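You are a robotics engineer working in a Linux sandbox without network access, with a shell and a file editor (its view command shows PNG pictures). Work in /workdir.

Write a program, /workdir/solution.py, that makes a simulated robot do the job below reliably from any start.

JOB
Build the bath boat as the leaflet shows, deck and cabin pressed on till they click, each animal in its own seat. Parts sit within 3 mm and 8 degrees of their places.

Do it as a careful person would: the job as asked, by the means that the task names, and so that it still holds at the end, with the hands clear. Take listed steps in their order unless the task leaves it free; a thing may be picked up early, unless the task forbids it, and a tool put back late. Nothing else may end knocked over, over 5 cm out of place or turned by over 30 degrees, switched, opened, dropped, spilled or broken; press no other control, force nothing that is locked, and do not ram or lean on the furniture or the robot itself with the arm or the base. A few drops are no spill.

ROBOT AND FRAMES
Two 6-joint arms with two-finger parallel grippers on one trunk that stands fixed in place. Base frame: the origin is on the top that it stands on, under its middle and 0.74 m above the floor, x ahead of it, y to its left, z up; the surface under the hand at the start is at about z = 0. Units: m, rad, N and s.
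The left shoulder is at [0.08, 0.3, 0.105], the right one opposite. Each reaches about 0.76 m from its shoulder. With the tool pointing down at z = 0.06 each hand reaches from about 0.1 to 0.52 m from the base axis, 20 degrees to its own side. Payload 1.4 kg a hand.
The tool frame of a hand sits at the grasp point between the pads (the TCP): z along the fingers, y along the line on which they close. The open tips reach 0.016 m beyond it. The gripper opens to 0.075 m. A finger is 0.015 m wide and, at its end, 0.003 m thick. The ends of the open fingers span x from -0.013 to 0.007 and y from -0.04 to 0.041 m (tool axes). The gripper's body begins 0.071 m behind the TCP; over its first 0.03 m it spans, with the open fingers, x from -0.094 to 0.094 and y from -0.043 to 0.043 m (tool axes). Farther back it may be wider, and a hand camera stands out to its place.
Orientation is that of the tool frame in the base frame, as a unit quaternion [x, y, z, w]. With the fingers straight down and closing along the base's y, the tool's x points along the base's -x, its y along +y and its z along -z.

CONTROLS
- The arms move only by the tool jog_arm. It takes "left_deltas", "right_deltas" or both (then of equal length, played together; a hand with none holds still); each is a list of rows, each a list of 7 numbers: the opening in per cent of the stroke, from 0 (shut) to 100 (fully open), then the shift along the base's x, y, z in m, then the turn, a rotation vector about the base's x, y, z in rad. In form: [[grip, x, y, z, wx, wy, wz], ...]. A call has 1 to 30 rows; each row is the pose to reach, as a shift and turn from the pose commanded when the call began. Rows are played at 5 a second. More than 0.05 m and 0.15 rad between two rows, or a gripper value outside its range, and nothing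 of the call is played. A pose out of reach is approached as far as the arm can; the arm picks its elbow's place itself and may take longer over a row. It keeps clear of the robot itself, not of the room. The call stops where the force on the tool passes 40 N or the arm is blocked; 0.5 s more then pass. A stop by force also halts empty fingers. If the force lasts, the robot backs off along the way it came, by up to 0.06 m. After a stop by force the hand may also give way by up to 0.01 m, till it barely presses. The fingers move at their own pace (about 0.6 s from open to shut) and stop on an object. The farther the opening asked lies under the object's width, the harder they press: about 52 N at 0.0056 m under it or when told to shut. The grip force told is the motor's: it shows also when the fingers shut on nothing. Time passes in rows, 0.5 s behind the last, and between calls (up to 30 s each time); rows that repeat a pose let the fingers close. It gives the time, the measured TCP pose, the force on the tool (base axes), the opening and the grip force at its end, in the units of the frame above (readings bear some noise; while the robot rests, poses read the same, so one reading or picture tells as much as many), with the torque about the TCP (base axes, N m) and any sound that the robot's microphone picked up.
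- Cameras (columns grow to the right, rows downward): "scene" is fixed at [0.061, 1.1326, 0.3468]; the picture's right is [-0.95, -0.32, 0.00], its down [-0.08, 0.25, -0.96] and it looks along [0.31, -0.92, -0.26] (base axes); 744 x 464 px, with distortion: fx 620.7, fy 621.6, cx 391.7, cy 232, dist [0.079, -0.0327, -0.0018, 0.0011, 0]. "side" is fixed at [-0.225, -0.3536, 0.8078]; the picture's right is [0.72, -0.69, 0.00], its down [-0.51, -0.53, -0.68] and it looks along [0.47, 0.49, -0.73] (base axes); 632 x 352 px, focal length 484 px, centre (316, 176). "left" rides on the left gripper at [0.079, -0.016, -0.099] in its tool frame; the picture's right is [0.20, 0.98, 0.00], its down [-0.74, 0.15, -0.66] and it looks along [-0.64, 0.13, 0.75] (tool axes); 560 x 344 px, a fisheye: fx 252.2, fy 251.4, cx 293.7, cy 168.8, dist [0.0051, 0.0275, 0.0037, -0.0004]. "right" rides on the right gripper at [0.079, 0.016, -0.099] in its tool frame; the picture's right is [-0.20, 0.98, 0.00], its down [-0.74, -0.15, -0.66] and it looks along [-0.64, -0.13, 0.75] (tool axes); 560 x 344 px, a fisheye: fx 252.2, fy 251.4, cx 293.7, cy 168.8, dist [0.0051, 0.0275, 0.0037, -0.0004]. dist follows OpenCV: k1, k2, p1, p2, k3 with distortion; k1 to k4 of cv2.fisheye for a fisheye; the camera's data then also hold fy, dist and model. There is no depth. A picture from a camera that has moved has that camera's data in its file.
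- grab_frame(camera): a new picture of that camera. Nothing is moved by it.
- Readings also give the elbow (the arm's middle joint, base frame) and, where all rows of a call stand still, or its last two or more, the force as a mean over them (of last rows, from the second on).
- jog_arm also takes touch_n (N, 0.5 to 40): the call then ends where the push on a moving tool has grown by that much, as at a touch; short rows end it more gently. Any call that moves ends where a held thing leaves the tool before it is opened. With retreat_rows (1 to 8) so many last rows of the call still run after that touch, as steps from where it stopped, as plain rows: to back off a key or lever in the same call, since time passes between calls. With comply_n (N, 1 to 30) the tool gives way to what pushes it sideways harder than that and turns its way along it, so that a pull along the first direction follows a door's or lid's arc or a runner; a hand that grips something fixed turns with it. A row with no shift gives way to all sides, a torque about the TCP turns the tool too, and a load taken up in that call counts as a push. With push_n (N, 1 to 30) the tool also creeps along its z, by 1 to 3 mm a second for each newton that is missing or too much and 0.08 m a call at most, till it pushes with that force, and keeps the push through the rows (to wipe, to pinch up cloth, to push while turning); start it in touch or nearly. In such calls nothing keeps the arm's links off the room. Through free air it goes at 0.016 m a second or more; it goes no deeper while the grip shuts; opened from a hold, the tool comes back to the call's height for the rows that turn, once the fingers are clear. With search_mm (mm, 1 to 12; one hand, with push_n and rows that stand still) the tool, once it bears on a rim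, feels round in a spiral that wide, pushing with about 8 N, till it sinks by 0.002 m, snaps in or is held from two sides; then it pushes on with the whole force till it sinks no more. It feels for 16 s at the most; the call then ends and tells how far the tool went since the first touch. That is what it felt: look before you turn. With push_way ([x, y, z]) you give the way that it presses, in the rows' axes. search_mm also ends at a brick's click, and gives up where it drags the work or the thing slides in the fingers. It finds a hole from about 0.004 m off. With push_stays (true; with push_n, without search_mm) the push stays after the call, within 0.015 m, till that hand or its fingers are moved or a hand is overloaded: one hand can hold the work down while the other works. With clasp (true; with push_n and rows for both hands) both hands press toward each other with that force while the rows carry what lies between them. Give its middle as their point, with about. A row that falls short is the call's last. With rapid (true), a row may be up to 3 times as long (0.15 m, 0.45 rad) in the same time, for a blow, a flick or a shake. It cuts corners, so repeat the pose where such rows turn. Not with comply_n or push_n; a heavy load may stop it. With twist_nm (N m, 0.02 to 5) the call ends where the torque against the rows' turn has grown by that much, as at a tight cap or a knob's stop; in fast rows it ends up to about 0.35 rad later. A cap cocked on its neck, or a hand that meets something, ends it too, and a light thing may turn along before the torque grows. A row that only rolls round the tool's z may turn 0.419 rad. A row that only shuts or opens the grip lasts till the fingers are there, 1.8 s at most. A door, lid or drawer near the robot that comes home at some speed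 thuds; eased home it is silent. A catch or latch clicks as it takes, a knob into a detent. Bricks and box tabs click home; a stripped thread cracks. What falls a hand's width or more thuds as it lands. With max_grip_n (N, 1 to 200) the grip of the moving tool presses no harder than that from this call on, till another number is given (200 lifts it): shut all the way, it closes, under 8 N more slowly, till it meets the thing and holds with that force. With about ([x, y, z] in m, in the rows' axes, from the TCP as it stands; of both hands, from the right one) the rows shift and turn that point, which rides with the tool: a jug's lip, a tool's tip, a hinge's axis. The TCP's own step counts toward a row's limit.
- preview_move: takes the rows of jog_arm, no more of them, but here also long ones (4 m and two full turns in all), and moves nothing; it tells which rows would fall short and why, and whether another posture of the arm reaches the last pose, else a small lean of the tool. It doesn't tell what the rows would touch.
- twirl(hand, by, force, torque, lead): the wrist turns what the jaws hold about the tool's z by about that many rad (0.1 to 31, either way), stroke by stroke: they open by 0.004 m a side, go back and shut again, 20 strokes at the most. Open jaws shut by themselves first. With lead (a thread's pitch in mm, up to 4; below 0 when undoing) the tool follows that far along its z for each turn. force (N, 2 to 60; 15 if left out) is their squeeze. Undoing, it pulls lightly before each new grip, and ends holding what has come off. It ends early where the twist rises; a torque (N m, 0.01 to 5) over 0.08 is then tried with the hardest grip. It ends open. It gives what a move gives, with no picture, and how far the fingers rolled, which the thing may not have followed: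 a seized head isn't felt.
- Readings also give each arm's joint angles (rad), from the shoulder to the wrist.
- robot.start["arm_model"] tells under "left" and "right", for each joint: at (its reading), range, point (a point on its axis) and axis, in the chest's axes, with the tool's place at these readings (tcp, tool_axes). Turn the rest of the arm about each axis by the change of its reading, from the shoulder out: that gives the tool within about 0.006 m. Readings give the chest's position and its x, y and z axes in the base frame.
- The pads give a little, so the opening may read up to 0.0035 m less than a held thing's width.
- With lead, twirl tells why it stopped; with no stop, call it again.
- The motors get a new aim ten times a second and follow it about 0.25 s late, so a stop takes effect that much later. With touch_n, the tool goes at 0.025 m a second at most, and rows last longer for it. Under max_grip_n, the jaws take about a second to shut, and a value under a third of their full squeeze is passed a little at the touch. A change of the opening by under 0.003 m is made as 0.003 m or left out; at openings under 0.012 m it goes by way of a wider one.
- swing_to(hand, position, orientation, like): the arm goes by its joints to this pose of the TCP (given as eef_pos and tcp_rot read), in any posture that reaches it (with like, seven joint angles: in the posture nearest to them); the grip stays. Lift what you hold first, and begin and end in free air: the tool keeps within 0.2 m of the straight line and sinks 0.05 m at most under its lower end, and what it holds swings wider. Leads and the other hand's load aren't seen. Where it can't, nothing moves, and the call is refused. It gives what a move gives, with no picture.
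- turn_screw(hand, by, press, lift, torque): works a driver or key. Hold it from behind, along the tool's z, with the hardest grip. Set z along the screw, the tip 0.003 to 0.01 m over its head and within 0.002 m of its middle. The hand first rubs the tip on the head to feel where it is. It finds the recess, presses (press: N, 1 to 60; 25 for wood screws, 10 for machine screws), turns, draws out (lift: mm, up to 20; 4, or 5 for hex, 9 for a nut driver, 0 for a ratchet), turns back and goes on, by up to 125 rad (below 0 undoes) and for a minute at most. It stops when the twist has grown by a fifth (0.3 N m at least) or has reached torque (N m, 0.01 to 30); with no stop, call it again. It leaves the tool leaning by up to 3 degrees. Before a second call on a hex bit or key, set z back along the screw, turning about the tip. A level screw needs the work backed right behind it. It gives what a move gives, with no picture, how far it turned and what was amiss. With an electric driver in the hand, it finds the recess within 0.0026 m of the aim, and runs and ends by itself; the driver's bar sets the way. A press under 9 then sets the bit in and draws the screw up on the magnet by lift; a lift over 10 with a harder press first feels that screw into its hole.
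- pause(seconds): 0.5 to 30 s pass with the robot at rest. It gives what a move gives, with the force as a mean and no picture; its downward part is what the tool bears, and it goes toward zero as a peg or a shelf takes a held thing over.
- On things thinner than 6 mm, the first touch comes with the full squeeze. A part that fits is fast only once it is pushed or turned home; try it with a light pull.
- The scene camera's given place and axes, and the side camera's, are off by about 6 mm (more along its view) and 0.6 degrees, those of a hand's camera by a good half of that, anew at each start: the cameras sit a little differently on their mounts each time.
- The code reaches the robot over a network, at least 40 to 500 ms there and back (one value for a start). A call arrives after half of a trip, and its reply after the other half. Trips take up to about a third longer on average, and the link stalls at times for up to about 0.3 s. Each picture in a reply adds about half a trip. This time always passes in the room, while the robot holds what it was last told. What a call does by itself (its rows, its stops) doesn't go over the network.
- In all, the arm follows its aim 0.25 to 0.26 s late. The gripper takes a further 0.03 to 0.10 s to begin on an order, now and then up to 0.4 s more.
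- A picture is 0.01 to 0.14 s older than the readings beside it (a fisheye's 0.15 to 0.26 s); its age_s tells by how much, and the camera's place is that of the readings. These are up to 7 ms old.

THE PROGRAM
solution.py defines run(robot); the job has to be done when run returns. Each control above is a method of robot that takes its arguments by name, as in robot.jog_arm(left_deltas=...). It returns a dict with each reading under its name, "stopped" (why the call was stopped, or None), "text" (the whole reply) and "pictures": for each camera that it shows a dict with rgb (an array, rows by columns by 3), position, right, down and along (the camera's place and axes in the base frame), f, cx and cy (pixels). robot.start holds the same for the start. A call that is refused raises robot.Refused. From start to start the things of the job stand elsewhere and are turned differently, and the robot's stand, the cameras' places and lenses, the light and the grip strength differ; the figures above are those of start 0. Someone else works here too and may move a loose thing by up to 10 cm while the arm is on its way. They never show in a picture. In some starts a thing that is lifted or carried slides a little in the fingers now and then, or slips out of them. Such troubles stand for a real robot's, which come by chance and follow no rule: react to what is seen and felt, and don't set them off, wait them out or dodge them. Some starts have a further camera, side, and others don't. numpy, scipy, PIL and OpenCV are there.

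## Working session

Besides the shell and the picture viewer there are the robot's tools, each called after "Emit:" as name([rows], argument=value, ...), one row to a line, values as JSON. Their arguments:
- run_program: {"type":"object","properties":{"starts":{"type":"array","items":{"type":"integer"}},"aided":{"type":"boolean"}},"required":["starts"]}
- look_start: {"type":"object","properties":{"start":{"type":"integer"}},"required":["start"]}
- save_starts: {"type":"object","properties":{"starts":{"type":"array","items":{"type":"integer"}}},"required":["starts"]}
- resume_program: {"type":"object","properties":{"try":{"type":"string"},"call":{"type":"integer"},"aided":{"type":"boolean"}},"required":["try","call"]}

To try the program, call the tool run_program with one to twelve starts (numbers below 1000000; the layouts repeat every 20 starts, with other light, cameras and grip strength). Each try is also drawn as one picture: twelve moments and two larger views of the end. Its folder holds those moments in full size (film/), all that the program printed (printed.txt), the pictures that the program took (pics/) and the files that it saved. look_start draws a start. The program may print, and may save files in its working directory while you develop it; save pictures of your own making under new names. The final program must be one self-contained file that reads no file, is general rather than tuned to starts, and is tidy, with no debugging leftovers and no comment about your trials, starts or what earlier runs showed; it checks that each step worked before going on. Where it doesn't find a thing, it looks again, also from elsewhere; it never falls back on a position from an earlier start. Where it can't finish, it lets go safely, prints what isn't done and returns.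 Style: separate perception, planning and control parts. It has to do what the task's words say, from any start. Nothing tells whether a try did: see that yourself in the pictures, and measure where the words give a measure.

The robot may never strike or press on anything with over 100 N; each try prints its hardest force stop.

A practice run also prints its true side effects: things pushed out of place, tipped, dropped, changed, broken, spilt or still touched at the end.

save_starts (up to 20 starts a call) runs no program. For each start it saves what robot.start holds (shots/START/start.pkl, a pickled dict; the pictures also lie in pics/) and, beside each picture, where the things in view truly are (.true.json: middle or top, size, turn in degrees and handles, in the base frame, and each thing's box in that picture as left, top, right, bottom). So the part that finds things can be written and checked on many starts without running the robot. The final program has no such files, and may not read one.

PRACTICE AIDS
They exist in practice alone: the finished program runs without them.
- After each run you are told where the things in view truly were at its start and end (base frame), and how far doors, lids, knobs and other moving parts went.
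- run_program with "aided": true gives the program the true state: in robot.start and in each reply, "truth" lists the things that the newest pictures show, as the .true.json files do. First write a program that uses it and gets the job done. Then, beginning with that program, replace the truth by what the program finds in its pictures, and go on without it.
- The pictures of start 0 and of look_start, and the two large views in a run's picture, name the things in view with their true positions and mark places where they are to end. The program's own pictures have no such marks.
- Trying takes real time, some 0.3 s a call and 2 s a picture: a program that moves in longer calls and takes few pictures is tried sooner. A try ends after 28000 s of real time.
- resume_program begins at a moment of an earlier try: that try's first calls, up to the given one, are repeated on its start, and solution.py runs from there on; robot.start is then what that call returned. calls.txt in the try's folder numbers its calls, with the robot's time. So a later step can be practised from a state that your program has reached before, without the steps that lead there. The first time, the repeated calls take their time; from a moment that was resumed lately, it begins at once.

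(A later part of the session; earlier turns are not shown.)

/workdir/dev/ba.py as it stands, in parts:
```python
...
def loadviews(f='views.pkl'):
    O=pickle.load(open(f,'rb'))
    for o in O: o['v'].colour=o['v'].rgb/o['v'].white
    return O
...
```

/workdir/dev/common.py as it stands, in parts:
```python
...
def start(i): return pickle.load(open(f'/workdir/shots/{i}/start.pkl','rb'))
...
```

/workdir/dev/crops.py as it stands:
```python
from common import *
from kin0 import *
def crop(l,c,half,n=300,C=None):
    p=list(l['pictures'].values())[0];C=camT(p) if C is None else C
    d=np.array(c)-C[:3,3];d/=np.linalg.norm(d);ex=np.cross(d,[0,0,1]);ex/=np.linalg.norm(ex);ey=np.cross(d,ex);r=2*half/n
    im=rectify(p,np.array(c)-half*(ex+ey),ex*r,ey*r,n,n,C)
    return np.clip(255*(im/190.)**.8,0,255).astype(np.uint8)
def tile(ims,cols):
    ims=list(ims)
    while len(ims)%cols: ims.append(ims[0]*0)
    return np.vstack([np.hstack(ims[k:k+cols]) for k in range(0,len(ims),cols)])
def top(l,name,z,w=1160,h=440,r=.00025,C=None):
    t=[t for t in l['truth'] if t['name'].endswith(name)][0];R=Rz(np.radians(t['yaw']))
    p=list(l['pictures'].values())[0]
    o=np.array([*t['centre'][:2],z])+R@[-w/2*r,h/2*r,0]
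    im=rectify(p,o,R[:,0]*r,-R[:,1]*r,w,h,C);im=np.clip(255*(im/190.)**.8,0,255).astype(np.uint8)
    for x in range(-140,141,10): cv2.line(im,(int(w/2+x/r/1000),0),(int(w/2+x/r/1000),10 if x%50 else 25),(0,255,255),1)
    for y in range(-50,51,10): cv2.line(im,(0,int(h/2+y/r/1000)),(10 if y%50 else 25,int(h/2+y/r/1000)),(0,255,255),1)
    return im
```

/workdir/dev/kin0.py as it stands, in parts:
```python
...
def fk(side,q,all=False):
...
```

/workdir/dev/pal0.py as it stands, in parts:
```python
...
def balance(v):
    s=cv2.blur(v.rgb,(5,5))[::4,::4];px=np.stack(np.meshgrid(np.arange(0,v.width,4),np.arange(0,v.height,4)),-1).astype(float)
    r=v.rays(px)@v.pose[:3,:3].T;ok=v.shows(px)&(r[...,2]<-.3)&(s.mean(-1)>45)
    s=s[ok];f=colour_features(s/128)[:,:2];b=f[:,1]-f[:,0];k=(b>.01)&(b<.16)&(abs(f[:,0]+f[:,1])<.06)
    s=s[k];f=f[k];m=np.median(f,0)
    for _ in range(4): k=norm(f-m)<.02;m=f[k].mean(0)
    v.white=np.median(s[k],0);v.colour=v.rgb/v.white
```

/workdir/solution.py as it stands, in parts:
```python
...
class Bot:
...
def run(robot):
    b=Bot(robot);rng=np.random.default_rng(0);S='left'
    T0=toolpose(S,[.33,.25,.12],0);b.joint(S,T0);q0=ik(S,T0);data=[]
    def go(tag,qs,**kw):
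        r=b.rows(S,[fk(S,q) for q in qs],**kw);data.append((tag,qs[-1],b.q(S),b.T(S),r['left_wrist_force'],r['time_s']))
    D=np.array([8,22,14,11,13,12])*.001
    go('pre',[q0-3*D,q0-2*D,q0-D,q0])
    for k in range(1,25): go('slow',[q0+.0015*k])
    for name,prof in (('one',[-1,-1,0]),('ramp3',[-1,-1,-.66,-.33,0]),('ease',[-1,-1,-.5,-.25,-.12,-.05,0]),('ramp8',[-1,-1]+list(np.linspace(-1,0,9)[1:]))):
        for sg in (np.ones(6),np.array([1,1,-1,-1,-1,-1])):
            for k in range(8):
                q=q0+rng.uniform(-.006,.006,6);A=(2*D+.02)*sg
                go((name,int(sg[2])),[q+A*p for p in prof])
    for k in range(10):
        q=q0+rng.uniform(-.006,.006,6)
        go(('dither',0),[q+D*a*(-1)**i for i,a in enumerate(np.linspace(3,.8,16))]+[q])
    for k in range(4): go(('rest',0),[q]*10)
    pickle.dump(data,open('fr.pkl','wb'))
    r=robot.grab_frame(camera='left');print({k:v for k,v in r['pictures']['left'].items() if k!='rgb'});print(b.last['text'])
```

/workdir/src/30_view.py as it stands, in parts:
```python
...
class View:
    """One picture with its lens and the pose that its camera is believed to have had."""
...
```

Emit:
run_program(starts=[0,15], aided=true)

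```text
start 0: the program crashed; ended at 24 s after 27 calls; force stops 0; side effects: none; picture: runs/007_start0/film.png
truly, at the start (base frame, m): boat hull middle [0.333, 0.373, 0.02], turned 91.0 degrees; ballast weight middle [0.497, 0.14, 0.008], turned 137.0 degrees; paddle wheel middle [0.303, 0.645, 0.022], turned -134.0 degrees; wheel hood middle [0.299, -0.211, 0.008], turned 70.0 degrees; cabin roof middle [0.13, 0.501, 0.012], turned -113.0 degrees; boat funnel middle [0.415, 0.322, 0.017], turned -146.0 degrees; boat funnel middle [0.244, 0.216, 0.017], turned 137.0 degrees; flag mast middle [0.14, 0.248, 0.034], turned 21.0 degrees; toy lifebuoy middle [0.445, 0.228, 0.005], turned 14.0 degrees; toy lion middle [0.367, 0.022, 0.026], turned 24.0 degrees; toy giraffe middle [0.371, 0.17, 0.035], turned -10.0 degrees; toy fox middle [0.434, -0.014, 0.027], turned 153.0 degrees; boat deck middle [0.476, 0.501, 0.013], turned -92.0 degrees; boat cabin middle [0.462, -0.08, 0.017], turned 89.0 degrees; boat leaflet middle [0.66, 0.348, 0.133], turned -90.0 degrees
truly, at the end (base frame, m): boat hull middle [0.333, 0.373, 0.02], turned 91.0 degrees; ballast weight middle [0.497, 0.14, 0.008], turned 137.0 degrees; paddle wheel middle [0.303, 0.645, 0.022], turned -134.0 degrees; wheel hood middle [0.299, -0.211, 0.008], turned 70.0 degrees; cabin roof middle [0.13, 0.501, 0.012], turned -113.0 degrees; boat funnel middle [0.415, 0.322, 0.017], turned -146.0 degrees; boat funnel middle [0.244, 0.216, 0.017], turned 137.0 degrees; flag mast middle [0.14, 0.248, 0.034], turned 21.0 degrees; toy lifebuoy middle [0.445, 0.228, 0.005], turned 14.0 degrees; toy lion middle [0.367, 0.022, 0.026], turned 24.0 degrees; toy giraffe middle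 [0.371, 0.17, 0.035], turned -10.0 degrees; toy fox middle [0.434, -0.014, 0.027], turned 153.0 degrees; boat deck middle [0.476, 0.501, 0.013], turned -92.0 degrees; boat cabin middle [0.462, -0.08, 0.017], turned 89.0 degrees; boat leaflet middle [0.66, 0.348, 0.133], turned -90.0 degrees
Traceback (most recent call last):
  File "solution.py", line 92, in run
    go((name,int(sg[2])),[q+A*p for p in prof])
    ~~^^^^^^^^^^^^^^^^^^^^^^^^^^^^^^^^^^^^^^^^^
  File "solution.py", line 84, in go
    r=b.rows(S,[fk(S,q) for q in qs],**kw);data.append((tag,qs[-1],b.q(S),b.T(S),r['left_wrist_force'],r['time_s']))
  File "solution.py", line 58, in rows
    s.last=s.r.jog_arm(**{side+'_deltas':rows},**kw);s.cmd[side]=ch[-1]
           ~~~~~~~~~~~^^^^^^^^^^^^^^^^^^^^^^^^^^^^^^
Refused: row 1 steps farther than a row can; nothing moved

start 15: the program crashed; ended at 21 s after 27 calls; force stops 0; side effects: none; picture: runs/007_start15/film.png
truly, at the start (base frame, m): boat hull middle [0.236, 0.209, 0.02], turned -100.0 degrees; ballast weight middle [0.326, -0.224, 0.008], turned 139.0 degrees; paddle wheel middle [0.094, 0.127, 0.022], turned 31.0 degrees; wheel hood middle [0.406, -0.042, 0.008], turned -97.0 degrees; cabin roof middle [0.232, 0.541, 0.012], turned 49.0 degrees; boat funnel middle [0.338, 0.188, 0.017], turned -129.0 degrees; boat funnel middle [0.449, 0.223, 0.017], turned 97.0 degrees; flag mast middle [0.371, -0.345, 0.034], turned -11.0 degrees; toy lifebuoy middle [0.118, 0.454, 0.005], turned 115.0 degrees; toy lion middle [0.242, -0.158, 0.026], turned 98.0 degrees; toy giraffe middle [0.204, 0.016, 0.035], turned 124.0 degrees; toy fox middle [0.103, -0.061, 0.027], turned -67.0 degrees; boat deck middle [0.484, 0.513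, 0.013], turned -172.0 degrees; boat cabin middle [0.526, -0.265, 0.017], turned 40.0 degrees; boat leaflet middle [0.618, 0.114, 0.133], turned -89.0 degrees
truly, at the end (base frame, m): boat hull middle [0.236, 0.209, 0.02], turned -100.0 degrees; ballast weight middle [0.326, -0.224, 0.008], turned 139.0 degrees; paddle wheel middle [0.094, 0.127, 0.022], turned 31.0 degrees; wheel hood middle [0.406, -0.042, 0.008], turned -97.0 degrees; cabin roof middle [0.232, 0.541, 0.012], turned 49.0 degrees; boat funnel middle [0.338, 0.188, 0.017], turned -129.0 degrees; boat funnel middle [0.449, 0.223, 0.017], turned 97.0 degrees; flag mast middle [0.371, -0.345, 0.034], turned -11.0 degrees; toy lifebuoy middle [0.118, 0.454, 0.005], turned 115.0 degrees; toy lion middle [0.242, -0.158, 0.026], turned 98.0 degrees; toy giraffe middle [0.204, 0.016, 0.035], turned 124.0 degrees; toy fox middle [0.103, -0.061, 0.027], turned -67.0 degrees; boat deck middle [0.484, 0.513, 0.013], turned -172.0 degrees; boat cabin middle [0.526, -0.265, 0.017], turned 40.0 degrees; boat leaflet middle [0.618, 0.114, 0.133], turned -89.0 degrees
Traceback (most recent call last):
  File "solution.py", line 92, in run
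    go((name,int(sg[2])),[q+A*p for p in prof])
    ~~^^^^^^^^^^^^^^^^^^^^^^^^^^^^^^^^^^^^^^^^^
  File "solution.py", line 84, in go
    r=b.rows(S,[fk(S,q) for q in qs],**kw);data.append((tag,qs[-1],b.q(S),b.T(S),r['left_wrist_force'],r['time_s']))
  File "solution.py", line 58, in rows
    s.last=s.r.jog_arm(**{side+'_deltas':rows},**kw);s.cmd[side]=ch[-1]
           ~~~~~~~~~~~^^^^^^^^^^^^^^^^^^^^^^^^^^^^^^
Refused: row 1 steps farther than a row can; nothing moved
```

```bash
cd /workdir && python3 - <<'E'
s=open('solution.py').read()
s=s.replace("[q+A*p for p in prof])","[q+A*p for p in [-.5]+prof])").replace("('one',[-1,-1,0])","('one',[-1,-1,-.5,0])").replace("np.linspace(3,.8,16))]+[q])","np.linspace(2.2,.8,16))]+[q],rapid=True)")
open('solution.py','w').write(s)
E
```

```text
(no output)
```

Emit:
run_program(starts=[0], aided=true)

```text
start 0: the program crashed; ended at 24 s after 27 calls; force stops 0; side effects: none; picture: runs/008_start0/film.png
truly, at the start (base frame, m): boat hull middle [0.333, 0.373, 0.02], turned 91.0 degrees; ballast weight middle [0.497, 0.14, 0.008], turned 137.0 degrees; paddle wheel middle [0.303, 0.645, 0.022], turned -134.0 degrees; wheel hood middle [0.299, -0.211, 0.008], turned 70.0 degrees; cabin roof middle [0.13, 0.501, 0.012], turned -113.0 degrees; boat funnel middle [0.415, 0.322, 0.017], turned -146.0 degrees; boat funnel middle [0.244, 0.216, 0.017], turned 137.0 degrees; flag mast middle [0.14, 0.248, 0.034], turned 21.0 degrees; toy lifebuoy middle [0.445, 0.228, 0.005], turned 14.0 degrees; toy lion middle [0.367, 0.022, 0.026], turned 24.0 degrees; toy giraffe middle [0.371, 0.17, 0.035], turned -10.0 degrees; toy fox middle [0.434, -0.014, 0.027], turned 153.0 degrees; boat deck middle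 [0.476, 0.501, 0.013], turned -92.0 degrees; boat cabin middle [0.462, -0.08, 0.017], turned 89.0 degrees; boat leaflet middle [0.66, 0.348, 0.133], turned -90.0 degrees
truly, at the end (base frame, m): boat hull middle [0.333, 0.373, 0.02], turned 91.0 degrees; ballast weight middle [0.497, 0.14, 0.008], turned 137.0 degrees; paddle wheel middle [0.303, 0.645, 0.022], turned -134.0 degrees; wheel hood middle [0.299, -0.211, 0.008], turned 70.0 degrees; cabin roof middle [0.13, 0.501, 0.012], turned -113.0 degrees; boat funnel middle [0.415, 0.322, 0.017], turned -146.0 degrees; boat funnel middle [0.244, 0.216, 0.017], turned 137.0 degrees; flag mast middle [0.14, 0.248, 0.034], turned 21.0 degrees; toy lifebuoy middle [0.445, 0.228, 0.005], turned 14.0 degrees; toy lion middle [0.367, 0.022, 0.026], turned 24.0 degrees; toy giraffe middle [0.371, 0.17, 0.035], turned -10.0 degrees; toy fox middle [0.434, -0.014, 0.027], turned 153.0 degrees; boat deck middle [0.476, 0.501, 0.013], turned -92.0 degrees; boat cabin middle [0.462, -0.08, 0.017], turned 89.0 degrees; boat leaflet middle [0.66, 0.348, 0.133], turned -90.0 degrees
Traceback (most recent call last):
  File "solution.py", line 92, in run
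    go((name,int(sg[2])),[q+A*p for p in [-.5]+prof])
    ~~^^^^^^^^^^^^^^^^^^^^^^^^^^^^^^^^^^^^^^^^^^^^^^^
  File "solution.py", line 84, in go
    r=b.rows(S,[fk(S,q) for q in qs],**kw);data.append((tag,qs[-1],b.q(S),b.T(S),r['left_wrist_force'],r['time_s']))
  File "solution.py", line 58, in rows
    s.last=s.r.jog_arm(**{side+'_deltas':rows},**kw);s.cmd[side]=ch[-1]
           ~~~~~~~~~~~^^^^^^^^^^^^^^^^^^^^^^^^^^^^^^
Refused: row 1 steps farther than a row can; nothing moved
```

```bash
cd /workdir/dev && python3 - <<'E'
import pickle,numpy as np,glob
from kin0 import *
np.set_printoptions(precision=1,suppress=True,linewidth=200)
F=pickle.load(open(sorted(glob.glob('../runs/*/fr.pkl'))[-1],'rb'))
q0=F[0][1]
print((np.array([f[2]-q0 for f in F if f[0]=='slow'])*1000).T)
tags=[]
for f in F:
    if f[0] not in tags and isinstance(f[0],tuple): tags.append(f[0])
for t in tags:
    L=np.array([f[1]-f[2] for f in F if f[0]==t])*1000;P=np.array([fk('left',f[1])[:3,3]-f[3][:3,3] for f in F if f[0]==t])*1000
    print(t,L.mean(0),L.std(0),P.mean(0),P.std(0).round(2).tolist())
print(np.array([f[3][:3,3] for f in F if f[0][0]=='rest'])*1000)
E
```

```text
[]Traceback (most recent call last):
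  File "<stdin>", line 13, in <module>
TypeError: 'int' object is not subscriptable
```

```bash
cd /workdir && python3 - <<'E'
s=open('solution.py').read()
s=s.replace("    for name,prof in","    go('back',[q0+.018,q0])\n    for name,prof in")
open('solution.py','w').write(s)
E
cat > dev/fr.py <<'E'
import pickle,numpy as np,glob
from kin0 import *
np.set_printoptions(precision=1,suppress=True,linewidth=200)
F=pickle.load(open(sorted(glob.glob('../runs/*/fr.pkl'))[-1],'rb'))
q0=F[0][1]
print((np.array([f[2]-q0 for f in F if f[0]=='slow'])*1000).T)
tags=[]
for f in F:
    if f[0] not in tags and isinstance(f[0],tuple): tags.append(f[0])
for t in tags:
    L=np.array([f[1]-f[2] for f in F if f[0]==t])*1000;P=np.array([fk('left',f[1])[:3,3]-f[3][:3,3] for f in F if f[0]==t])*1000
    print(t,L.mean(0),L.std(0),P.mean(0),P.std(0).round(2).tolist())
print(np.array([f[3][:3,3] for f in F if f[0][0]=='rest'])*1000)
E
```

```text
(no output)
```

Emit:
run_program(starts=[0], aided=true)

```text
start 0: the program ran to its end; ended at 217 s after 106 calls; force stops 0; side effects: none; picture: runs/009_start0/film.png
truly, at the start (base frame, m): boat hull middle [0.333, 0.373, 0.02], turned 91.0 degrees; ballast weight middle [0.497, 0.14, 0.008], turned 137.0 degrees; paddle wheel middle [0.303, 0.645, 0.022], turned -134.0 degrees; wheel hood middle [0.299, -0.211, 0.008], turned 70.0 degrees; cabin roof middle [0.13, 0.501, 0.012], turned -113.0 degrees; boat funnel middle [0.415, 0.322, 0.017], turned -146.0 degrees; boat funnel middle [0.244, 0.216, 0.017], turned 137.0 degrees; flag mast middle [0.14, 0.248, 0.034], turned 21.0 degrees; toy lifebuoy middle [0.445, 0.228, 0.005], turned 14.0 degrees; toy lion middle [0.367, 0.022, 0.026], turned 24.0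 degrees; toy giraffe middle [0.371, 0.17, 0.035], turned -10.0 degrees; toy fox middle [0.434, -0.014, 0.027], turned 153.0 degrees; boat deck middle [0.476, 0.501, 0.013], turned -92.0 degrees; boat cabin middle [0.462, -0.08, 0.017], turned 89.0 degrees; boat leaflet middle [0.66, 0.348, 0.133], turned -90.0 degrees
truly, at the end (base frame, m): boat hull middle [0.333, 0.373, 0.02], turned 91.0 degrees; ballast weight middle [0.497, 0.14, 0.008], turned 137.0 degrees; paddle wheel middle [0.303, 0.645, 0.022], turned -134.0 degrees; wheel hood middle [0.299, -0.211, 0.008], turned 70.0 degrees; cabin roof middle [0.13, 0.501, 0.012], turned -113.0 degrees; boat funnel middle [0.415, 0.322, 0.017], turned -146.0 degrees; boat funnel middle [0.244, 0.216, 0.017], turned 137.0 degrees; flag mast middle [0.14, 0.248, 0.034], turned 21.0 degrees; toy lifebuoy middle [0.445, 0.228, 0.005], turned 14.0 degrees; toy lion middle [0.367, 0.022, 0.026], turned 24.0 degrees; toy giraffe middle [0.371, 0.17, 0.035], turned -10.0 degrees; toy fox middle [0.434, -0.014, 0.027], turned 153.0 degrees; boat deck middle [0.476, 0.501, 0.013], turned -92.0 degrees; boat cabin middle [0.462, -0.08, 0.017], turned 89.0 degrees; boat leaflet middle [0.66, 0.348, 0.133], turned -90.0 degrees
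{'position': array([0.2497, 0.2491, 0.2169]), 'right': array([-0.0261,  0.9996,  0.0078]), 'down': array([0.7595, 0.0148, 0.6503]), 'along': array([ 0.6499,  0.0228, -0.7597]), 'f': 252.2, 'cx': 293.7, 'cy': 168.8, 'fy': 251.4, 'dist': array([ 0.0051,  0.0275,  0.0037, -0.0004]), 'model': 'fisheye', 'age_s': 0.211}
time_s: 216.2
left_eef_pos: [0.3296, 0.2519, 0.1175]
left_tcp_rot: [0.089, 0.996, 0.003, -0.003]
left_wrist_force: [1.5, -0.8, 0.2]
left_mean force: [1.02, -0.42, 0.25]
left_wrist_torque: [0.01, 0.03, 0.02]
left_width: 0.0751
left_grip_force: 0.1
left_joint angles: [0.18, 0.182, 0.0, 1.658, 1.311, 1.576, 0.002]
left_elbow: [0.127, 0.2882, 0.3648]
right_eef_pos: [0.3978, -0.2949, 0.1221]
right_tcp_rot: [0.003, 1.0, 0.005, -0.01]
right_wrist_force: [0.6, -0.2, 0.0]
right_mean force: [0.23, -0.15, 0.11]
right_wrist_torque: [0.04, 0.0, -0.01]
right_width: 0.0751
right_grip_force: 0.1
right_joint angles: [0.009, 0.452, 0.0, 1.283, 1.428, 1.56, 0.014]
right_elbow: [0.1949, -0.299, 0.343]
left joints allow a turn about the tool's z of: [2.094, -2.094]
chest position: [-0.0, -0.0001, 0.105]
chest axes: [[1.0, 0.0, 0.0], [0.0, 1.0, 0.0], [0.0, 0.0, 1.0]]
```

```bash
cd /workdir/dev && python3 fr.py
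```

```text
[[ -5.1  -5.1  -1.1  -1.1  -0.1   4.9   4.9   4.9   8.9  10.9  11.9  11.9  11.9  13.9  13.9  13.9  18.9  20.9  20.9  20.9  27.9  29.9  29.9  34.9]
 [-12.6  -8.6  -8.6  -8.6  -7.6  -3.6  -1.6  -1.6  -0.6  -0.6   6.4   8.4   8.4  11.4  11.4  11.4  15.4  18.4  18.4  18.4  24.4  24.4  24.4  27.4]
 [-10.5 -10.5  -8.5  -4.5  -4.5  -4.5  -3.5  -1.5  -1.5  -1.5   5.5   5.5   7.5   7.5   7.5  10.5  16.5  16.5  16.5  19.5  21.5  21.5  23.5  24.5]
 [ -3.4  -3.4  -3.4  -3.4  -0.4   1.6   5.6   3.6   5.6   5.6  10.6  10.6  10.6  15.6  15.6  15.6  17.6  17.6  17.6  17.6  22.6  22.6  22.6  29.6]
 [-11.8 -11.8  -6.8  -6.8  -6.8  -1.8  -1.8  -1.8   3.2   5.2   5.2   5.2   5.2  10.2  12.2  10.2  14.2  17.2  17.2  17.2  21.2  21.2  21.2  26.2]
 [-10.   -5.   -5.   -5.   -5.    3.    3.    3.    3.    5.    5.    5.    5.   12.   12.   14.   16.   17.   17.   17.   21.   23.   23.   26. ]]
('one', 1) [ 5.8 10.2 15.   9.1 14.8 13. ] [3.1 2.1 1.8 2.4 1.6 4.1] [-5.5  1.3 -5.5] [0.94, 0.81, 0.32]
('one', -1) [  5.9  10.3 -16.   -9.9 -12.7 -13. ] [1.9 2.5 3.9 2.7 1.4 1.4] [ 5.7 -4.3 -0. ] [0.55, 0.53, 0.61]
('ramp3', 1) [ 8.  12.  11.6 10.6 13.9 14. ] [2.4 2.3 2.8 2.  1.7 1.8] [-5.2  0.4 -5.1] [0.49, 0.66, 0.39]
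('ramp3', -1) [  5.9  11.9 -16.   -9.4 -12.3 -11.6] [3.4 2.1 1.8 2.9 2.1 2.4] [ 5.6 -4.3 -0.2] [0.57, 0.62, 0.3]
('ease', 1) [ 6.3 14.2  9.9 10.3 12.9  9.1] [1.4 2.1 3.  1.7 1.5 1.9] [-4.7  0.9 -5.4] [0.62, 0.38, 0.58]
('ease', -1) [  5.2  12.6 -12.3 -11.4 -12.5 -12.3] [1.1 1.  1.3 1.5 1.3 1.5] [ 5.3 -4.  -1.1] [0.36, 0.21, 0.29]
('ramp8', 1) [ 6.5 11.  15.2  7.5 13.4 10.2] [1.2 2.5 3.5 2.3 1.2 1.7] [-5.3  0.9 -5.8] [0.38, 0.25, 0.42]
('ramp8', -1) [  3.9  13.1 -15.2  -9.6 -13.1 -12.4] [1.8 1.9 2.  1.  1.9 1.8] [ 5.6 -3.9 -0.7] [0.41, 0.43, 0.48]
('dither', 0) [-0.4 -4.   0.2 -1.6 -1.4  1.1] [1.6 3.  3.  1.  1.3 1.3] [ 0.3 -0.2  0.9] [0.57, 0.39, 0.64]
('rest', 0) [-0.1 -3.  -2.1 -2.2  0.5  0.1] [0. 0. 1. 0. 0. 0.] [ 1.  -0.2  1.3] [0.04, 0.04, 0.0]
[[329.7 251.8 117.5]
 [329.6 251.9 117.5]
 [329.6 251.9 117.5]
 [329.6 251.9 117.5]]
```

```bash
cd /workdir/dev
python3 - <<'E'
import pickle,cv2,numpy as np
from crops import tile
L=pickle.load(open('../runs/004_start13/log.pkl','rb'))
ims=[]
for l in L:
    if l['tag'].startswith('yaw'):
        im=list(l['pictures'].values())[0]['rgb'][:,:,::-1];ims.append(np.clip(255*(im/190.)**.6,0,255).astype(np.uint8))
cv2.imwrite('v/a.png',cv2.resize(tile(ims,2),None,fx=1.5,fy=1.5,interpolation=cv2.INTER_CUBIC))
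from common import start
ims=[]
for i in (0,1,9,10,13,5):
    im=start(i)['pictures']['scene']['rgb'][:,:,::-1];ims.append(np.clip(255*(im/190.)**.6,0,255).astype(np.uint8))
print([i.shape for i in ims])
cv2.imwrite('v/b.png',tile(ims,2))
E
```

```text
[(464, 744, 3), (464, 744, 3), (464, 744, 3), (464, 744, 3), (464, 744, 3), (464, 744, 3)]
```

View /workdir/dev/v/a.png

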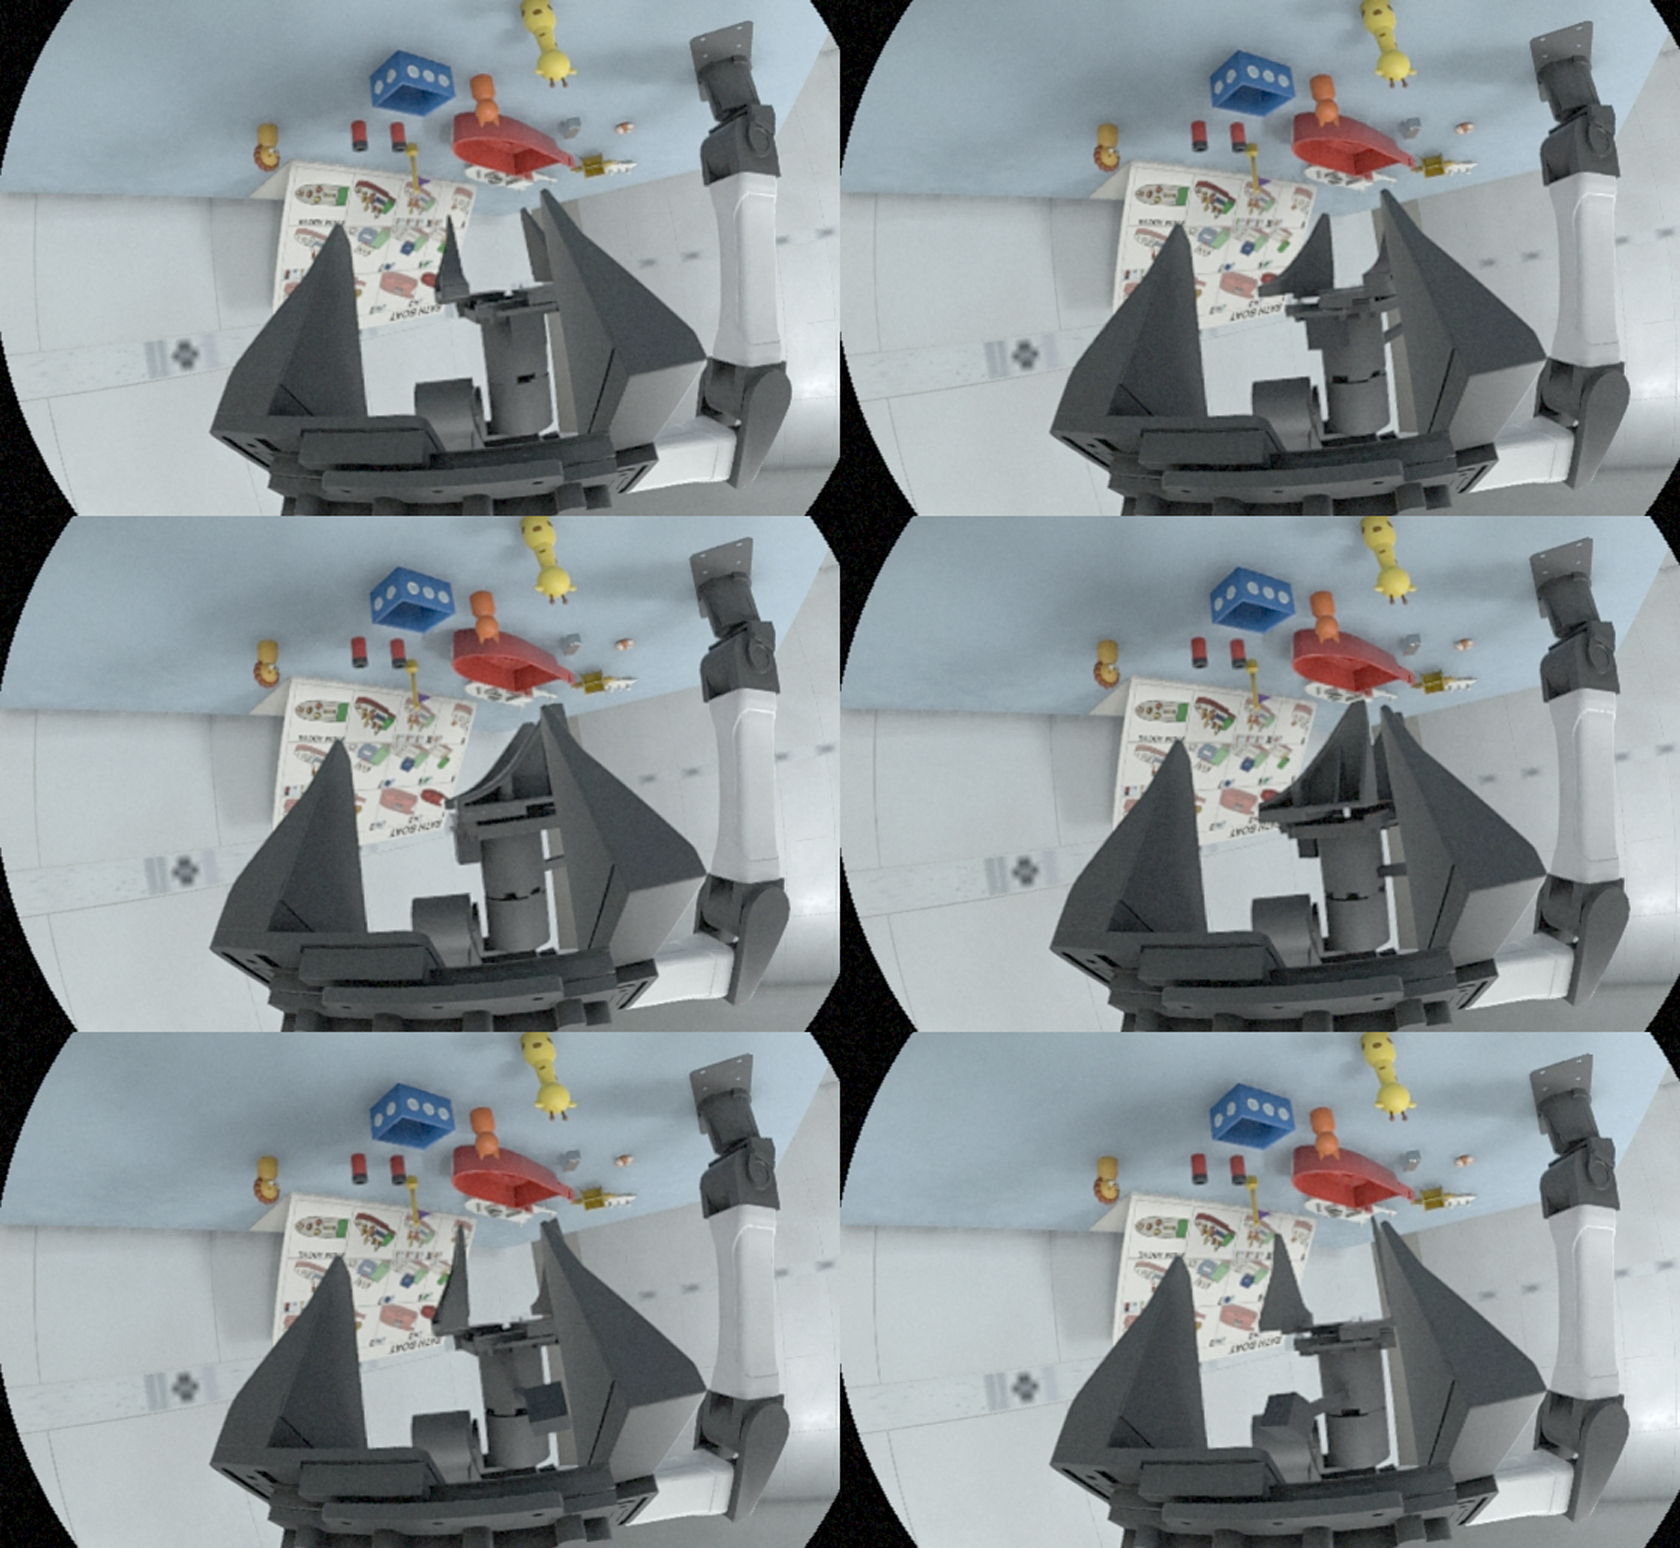

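View /workdir/dev/v/b.png

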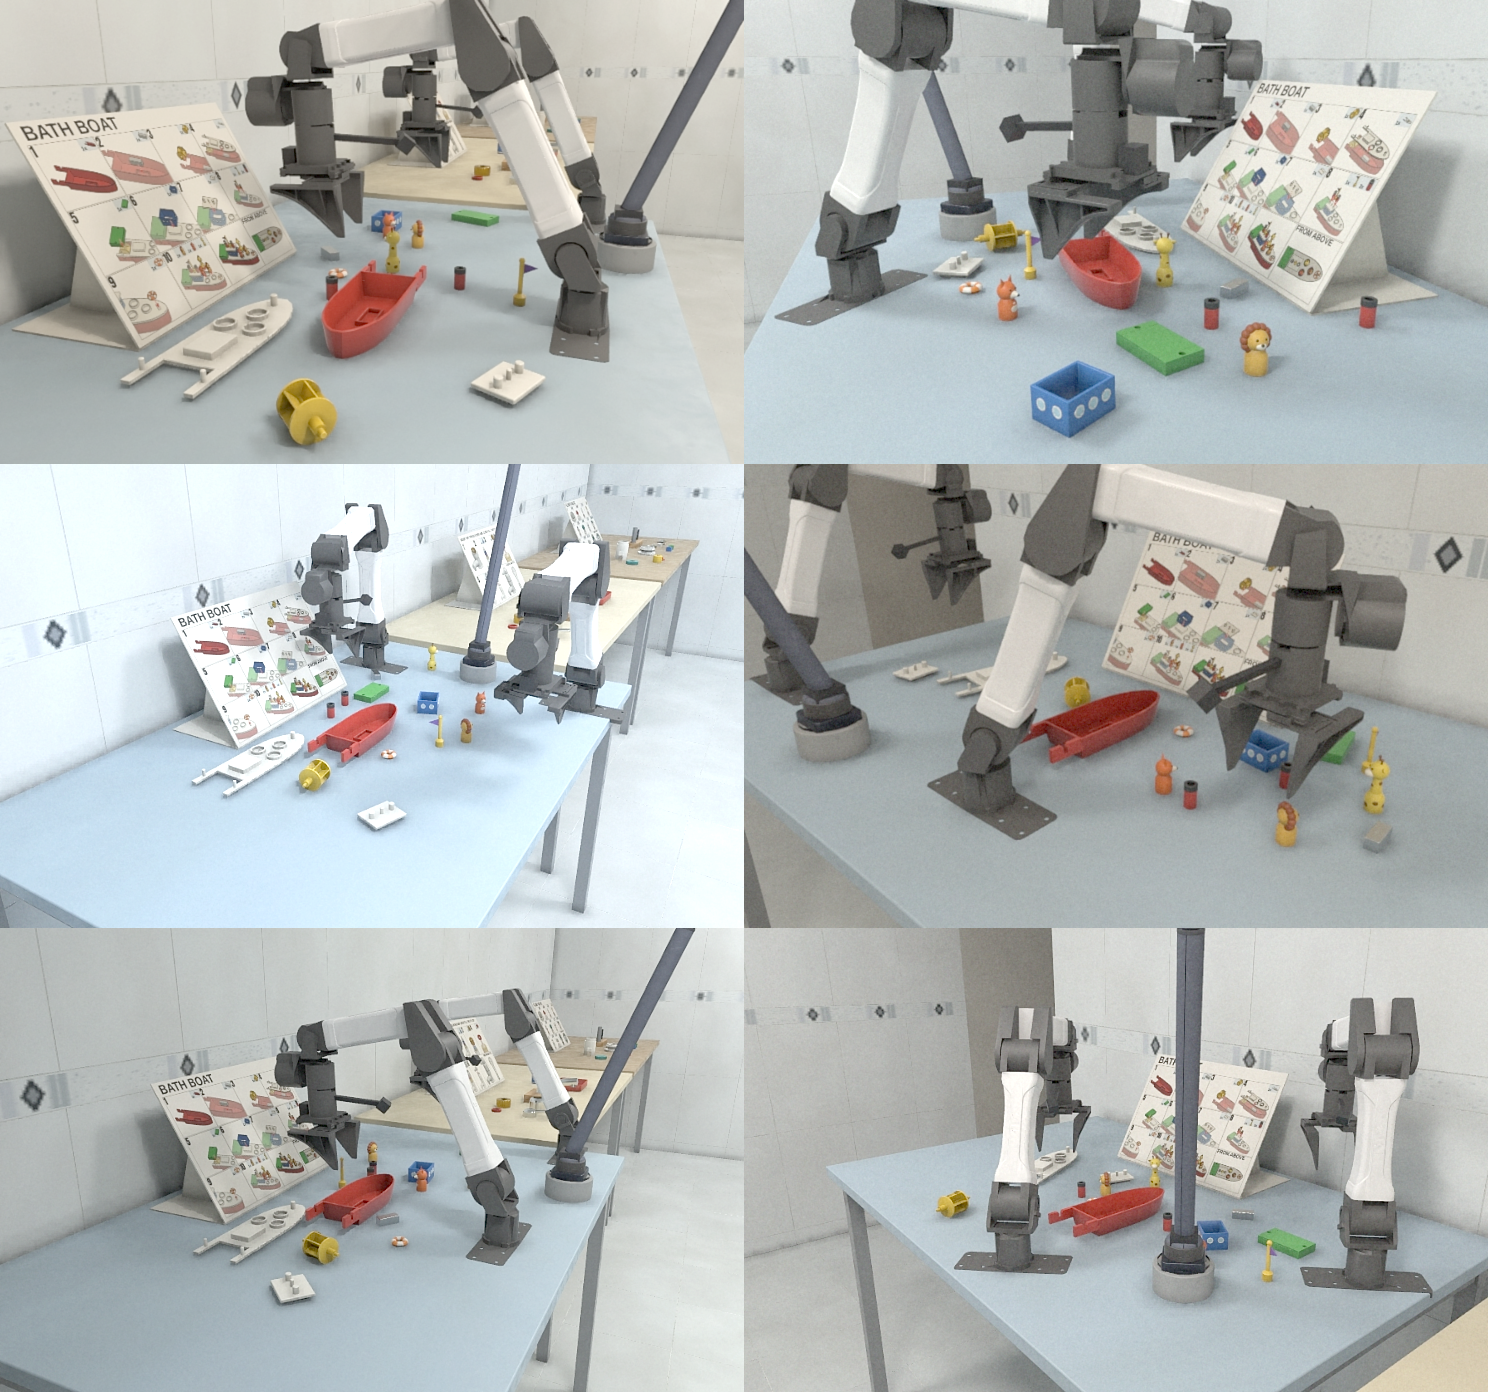

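```bash
cd /workdir/dev && python3 - <<'E'
from ba import *
O=loadviews('views2.pkl')
for st,side in ((13,'left'),(13,'right'),(8,'left'),(8,'right')):
    d=[o for o in O if o['st']==st and o['side']==side]
    for o in d[::max(1,len(d)//12)]:
        v=o['v'];g=v.rgb[300:330,200:360].reshape(-1,3).mean(0)
        print(st,side,o['tag'],v.white.round(),(v.white/v.white[1]).round(3),'palm',g.round(),'mean',v.rgb[:,80:480].mean().round(),'sat',(v.rgb.max(-1)>=254).mean().round(3))
from common import *
for i in range(20):
    s=start(i);out=[]
    for k,p in s['pictures'].items():
        v=View(p);balance(v);out.append(f"{k[:2]} {v.white[1]:.0f} {v.white[0]/v.white[1]:.2f} {v.white[2]/v.white[1]:.2f}")
    print(i,' | '.join(out))
E
```

```text
13 left hull [ 82.  93. 100.] [0.881 1.    1.077] palm [27. 28. 28.] mean 71.0 sat 0.0
13 left hull [ 89. 100. 107.] [0.89  1.    1.071] palm [24. 25. 25.] mean 75.0 sat 0.0
13 left hull [79. 90. 97.] [0.885 1.    1.075] palm [23. 23. 24.] mean 72.0 sat 0.0
13 left deck [ 90. 103. 111.] [0.873 1.    1.077] palm [21. 21. 21.] mean 91.0 sat 0.0
13 left deck [78. 88. 95.] [0.883 1.    1.079] palm [19. 19. 19.] mean 77.0 sat 0.0
13 left paddle [ 93. 105. 113.] [0.889 1.    1.074] palm [18. 18. 18.] mean 85.0 sat 0.0
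13 left buoy [ 91. 103. 111.] [0.88  1.    1.079] palm [24. 25. 26.] mean 79.0 sat 0.003
13 left weight [ 93. 104. 111.] [0.893 1.    1.068] palm [21. 22. 22.] mean 76.0 sat 0.0
13 left funnel [77. 87. 94.] [0.879 1.    1.082] palm [19. 20. 20.] mean 73.0 sat 0.0
13 left lion [75. 85. 92.] [0.873 1.    1.081] palm [18. 19. 19.] mean 73.0 sat 0.0
13 left cabin [ 90. 103. 112.] [0.878 1.    1.088] palm [21. 21. 22.] mean 85.0 sat 0.0
13 left fox [ 83.  94. 102.] [0.881 1.    1.081] palm [23. 24. 24.] mean 75.0 sat 0.0
13 left giraffe [ 86.  99. 107.] [0.876 1.    1.08 ] palm [24. 25. 25.] mean 78.0 sat 0.0
13 right hood [ 82.  97. 106.] [0.843 1.    1.089] palm [24. 26. 27.] mean 74.0 sat 0.0
13 right hood [ 80.  95. 103.] [0.841 1.    1.084] palm [18. 20. 21.] mean 77.0 sat 0.0
13 right hood [66. 79. 85.] [0.838 1.    1.082] palm [15. 18. 19.] mean 73.0 sat 0.0
13 right hood [ 79.  93. 100.] [0.849 1.    1.08 ] palm [22. 25. 26.] mean 82.0 sat 0.0
13 right hood [ 79.  94. 101.] [0.848 1.    1.08 ] palm [23. 25. 26.] mean 68.0 sat 0.0
13 right hood [68. 81. 88.] [0.841 1.    1.085] palm [22. 24. 25.] mean 71.0 sat 0.0
13 right hood [ 80.  94. 102.] [0.851 1.    1.076] palm [19. 21. 22.] mean 71.0 sat 0.0
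13 right hood [75. 89. 96.] [0.842 1.    1.085] palm [15. 18. 18.] mean 68.0 sat 0.0
13 right hood [66. 79. 86.] [0.837 1.    1.085] palm [16. 18. 19.] mean 69.0 sat 0.003
13 right hood [66. 79. 85.] [0.842 1.    1.084] palm [17. 19. 19.] mean 60.0 sat 0.0
8 left cabin [75. 85. 90.] [0.879 1.    1.058] palm [28. 29. 28.] mean 60.0 sat 0.0
8 left cabin [77. 87. 92.] [0.88  1.    1.058] palm [30. 30. 29.] mean 63.0 sat 0.0
8 left deck [73. 83. 88.] [0.881 1.    1.058] palm [14. 15. 15.] mean 71.0 sat 0.0
8 left deck [69. 80. 85.] [0.87  1.    1.061] palm [20. 20. 20.] mean 69.0 sat 0.0
8 left deck [58. 66. 69.] [0.875 1.    1.046] palm [21. 21. 21.] mean 72.0 sat 0.0
8 left deck [69. 80. 85.] [0.871 1.    1.063] palm [19. 20. 19.] mean 71.0 sat 0.0
8 left deck [74. 84. 90.] [0.871 1.    1.065] palm [20. 21. 21.] mean 71.0 sat 0.0
8 left deck [75. 86. 92.] [0.87  1.    1.068] palm [22. 23. 22.] mean 75.0 sat 0.0
8 left deck [82. 93. 99.] [0.877 1.    1.059] palm [16. 17. 17.] mean 77.0 sat 0.0
8 left deck [ 85.  96. 102.] [0.882 1.    1.06 ] palm [15. 16. 16.] mean 79.0 sat 0.0
8 left deck [79. 91. 96.] [0.874 1.    1.063] palm [21. 22. 22.] mean 73.0 sat 0.0
8 left deck [80. 92. 98.] [0.877 1.    1.066] palm [22. 23. 23.] mean 72.0 sat 0.0
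8 left deck [80. 91. 97.] [0.874 1.    1.064] palm [24. 24. 24.] mean 75.0 sat 0.0
8 left deck [ 89. 101. 106.] [0.881 1.    1.056] palm [15. 16. 16.] mean 77.0 sat 0.0
8 right lion [ 91. 102. 109.] [0.897 1.    1.074] palm [31. 31. 30.] mean 76.0 sat 0.0
8 right lion [77. 86. 93.] [0.895 1.    1.073] palm [24. 23. 23.] mean 66.0 sat 0.0
8 right lion [ 88.  97. 104.] [0.907 1.    1.069] palm [15. 16. 17.] mean 75.0 sat 0.0
8 right fox [103. 113. 120.] [0.913 1.    1.064] palm [26. 26. 26.] mean 82.0 sat 0.0
8 right fox [74. 83. 89.] [0.896 1.    1.074] palm [23. 23. 23.] mean 67.0 sat 0.0
8 right fox [ 95. 105. 112.] [0.901 1.    1.071] palm [35. 35. 34.] mean 83.0 sat 0.0
8 right giraffe [83. 92. 98.] [0.897 1.    1.067] palm [28. 28. 28.] mean 74.0 sat 0.0
8 right giraffe [ 86.  96. 103.] [0.901 1.    1.072] palm [23. 24. 24.] mean 67.0 sat 0.0
8 right giraffe [ 91. 100. 106.] [0.91  1.    1.062] palm [25. 25. 24.] mean 70.0 sat 0.0
8 right cabin [ 89.  98. 105.] [0.907 1.    1.065] palm [18. 18. 18.] mean 65.0 sat 0.0
8 right hood [ 87.  98. 105.] [0.892 1.    1.069] palm [22. 23. 23.] mean 64.0 sat 0.0
8 right hood [ 86.  96. 102.] [0.899 1.    1.069] palm [30. 30. 30.] mean 69.0 sat 0.0
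8 right mast [101. 111. 118.] [0.911 1.    1.061] palm [19. 18. 18.] mean 61.0 sat 0.0
8 right mast [76. 84. 90.] [0.905 1.    1.069] palm [23. 24. 24.] mean 61.0 sat 0.0
0 sc 114 0.93 1.00 | ri 111 0.89 1.05 | le 103 0.90 1.03 | si 122 0.92 1.00
1 sc 124 0.87 1.06 | ri 119 0.86 1.06 | le 100 0.88 1.06 | si 137 0.95 1.00
2 sc 103 0.84 1.09 | ri 100 0.85 1.04 | le 116 0.90 1.03 | si 110 0.92 1.02
3 sc 103 0.91 1.07 | ri 94 0.91 1.07 | le 121 0.93 1.04 | si 138 0.97 1.01
4 sc 129 0.85 1.12 | ri 107 0.88 1.10 | le 112 0.87 1.08 | si 122 0.88 1.08
5 sc 118 0.90 1.04 | ri 88 0.90 1.04 | le 110 0.90 1.04 | si 102 0.88 1.07
6 sc 93 0.93 1.00 | ri 90 0.89 1.06 | le 108 0.90 1.04 | si 98 0.86 1.07
7 sc 103 0.95 1.13 | ri 107 0.85 1.14 | le 189 0.86 1.12 | si 139 0.92 1.05
8 sc 108 0.91 1.10 | ri 101 0.89 1.07 | le 85 0.88 1.06 | si 92 0.92 1.05
9 sc 158 0.83 1.13 | ri 129 0.83 1.13 | le 156 0.83 1.12 | si 144 0.92 1.02
10 sc 98 0.92 1.01 | ri 107 0.86 1.05 | le 75 0.86 1.06 | si 96 0.90 1.03
11 sc 130 0.85 1.11 | ri 98 0.85 1.10 | le 113 0.87 1.09 | si 142 0.95 1.01
12 sc 94 0.92 1.03 | ri 84 0.95 1.01 | le 107 0.91 1.08 | si 108 0.91 1.04
13 sc 107 0.87 1.07 | ri 99 0.84 1.09 | le 95 0.88 1.08 | si 91 0.87 1.08
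14 sc 110 0.84 1.11 | ri 106 0.85 1.10 | le 103 0.87 1.08 | si 142 0.97 1.04
15 sc 90 0.91 1.00 | ri 119 0.83 1.10 | le 108 0.84 1.09 | si 115 0.84 1.09
16 sc 103 0.90 1.05 | ri 85 0.88 1.07 | le 108 0.89 1.09 | si 109 0.89 1.06
17 sc 106 0.83 1.09 | ri 91 0.90 1.05 | le 125 0.84 1.08 | si 127 0.96 1.00
18 sc 106 0.89 1.07 | ri 108 0.87 1.08 | le 91 0.87 1.08 | si 134 0.91 1.05
19 sc 107 0.86 1.06 | ri 108 0.89 1.05 | le 94 0.85 1.05 | si 127 0.93 0.99
```

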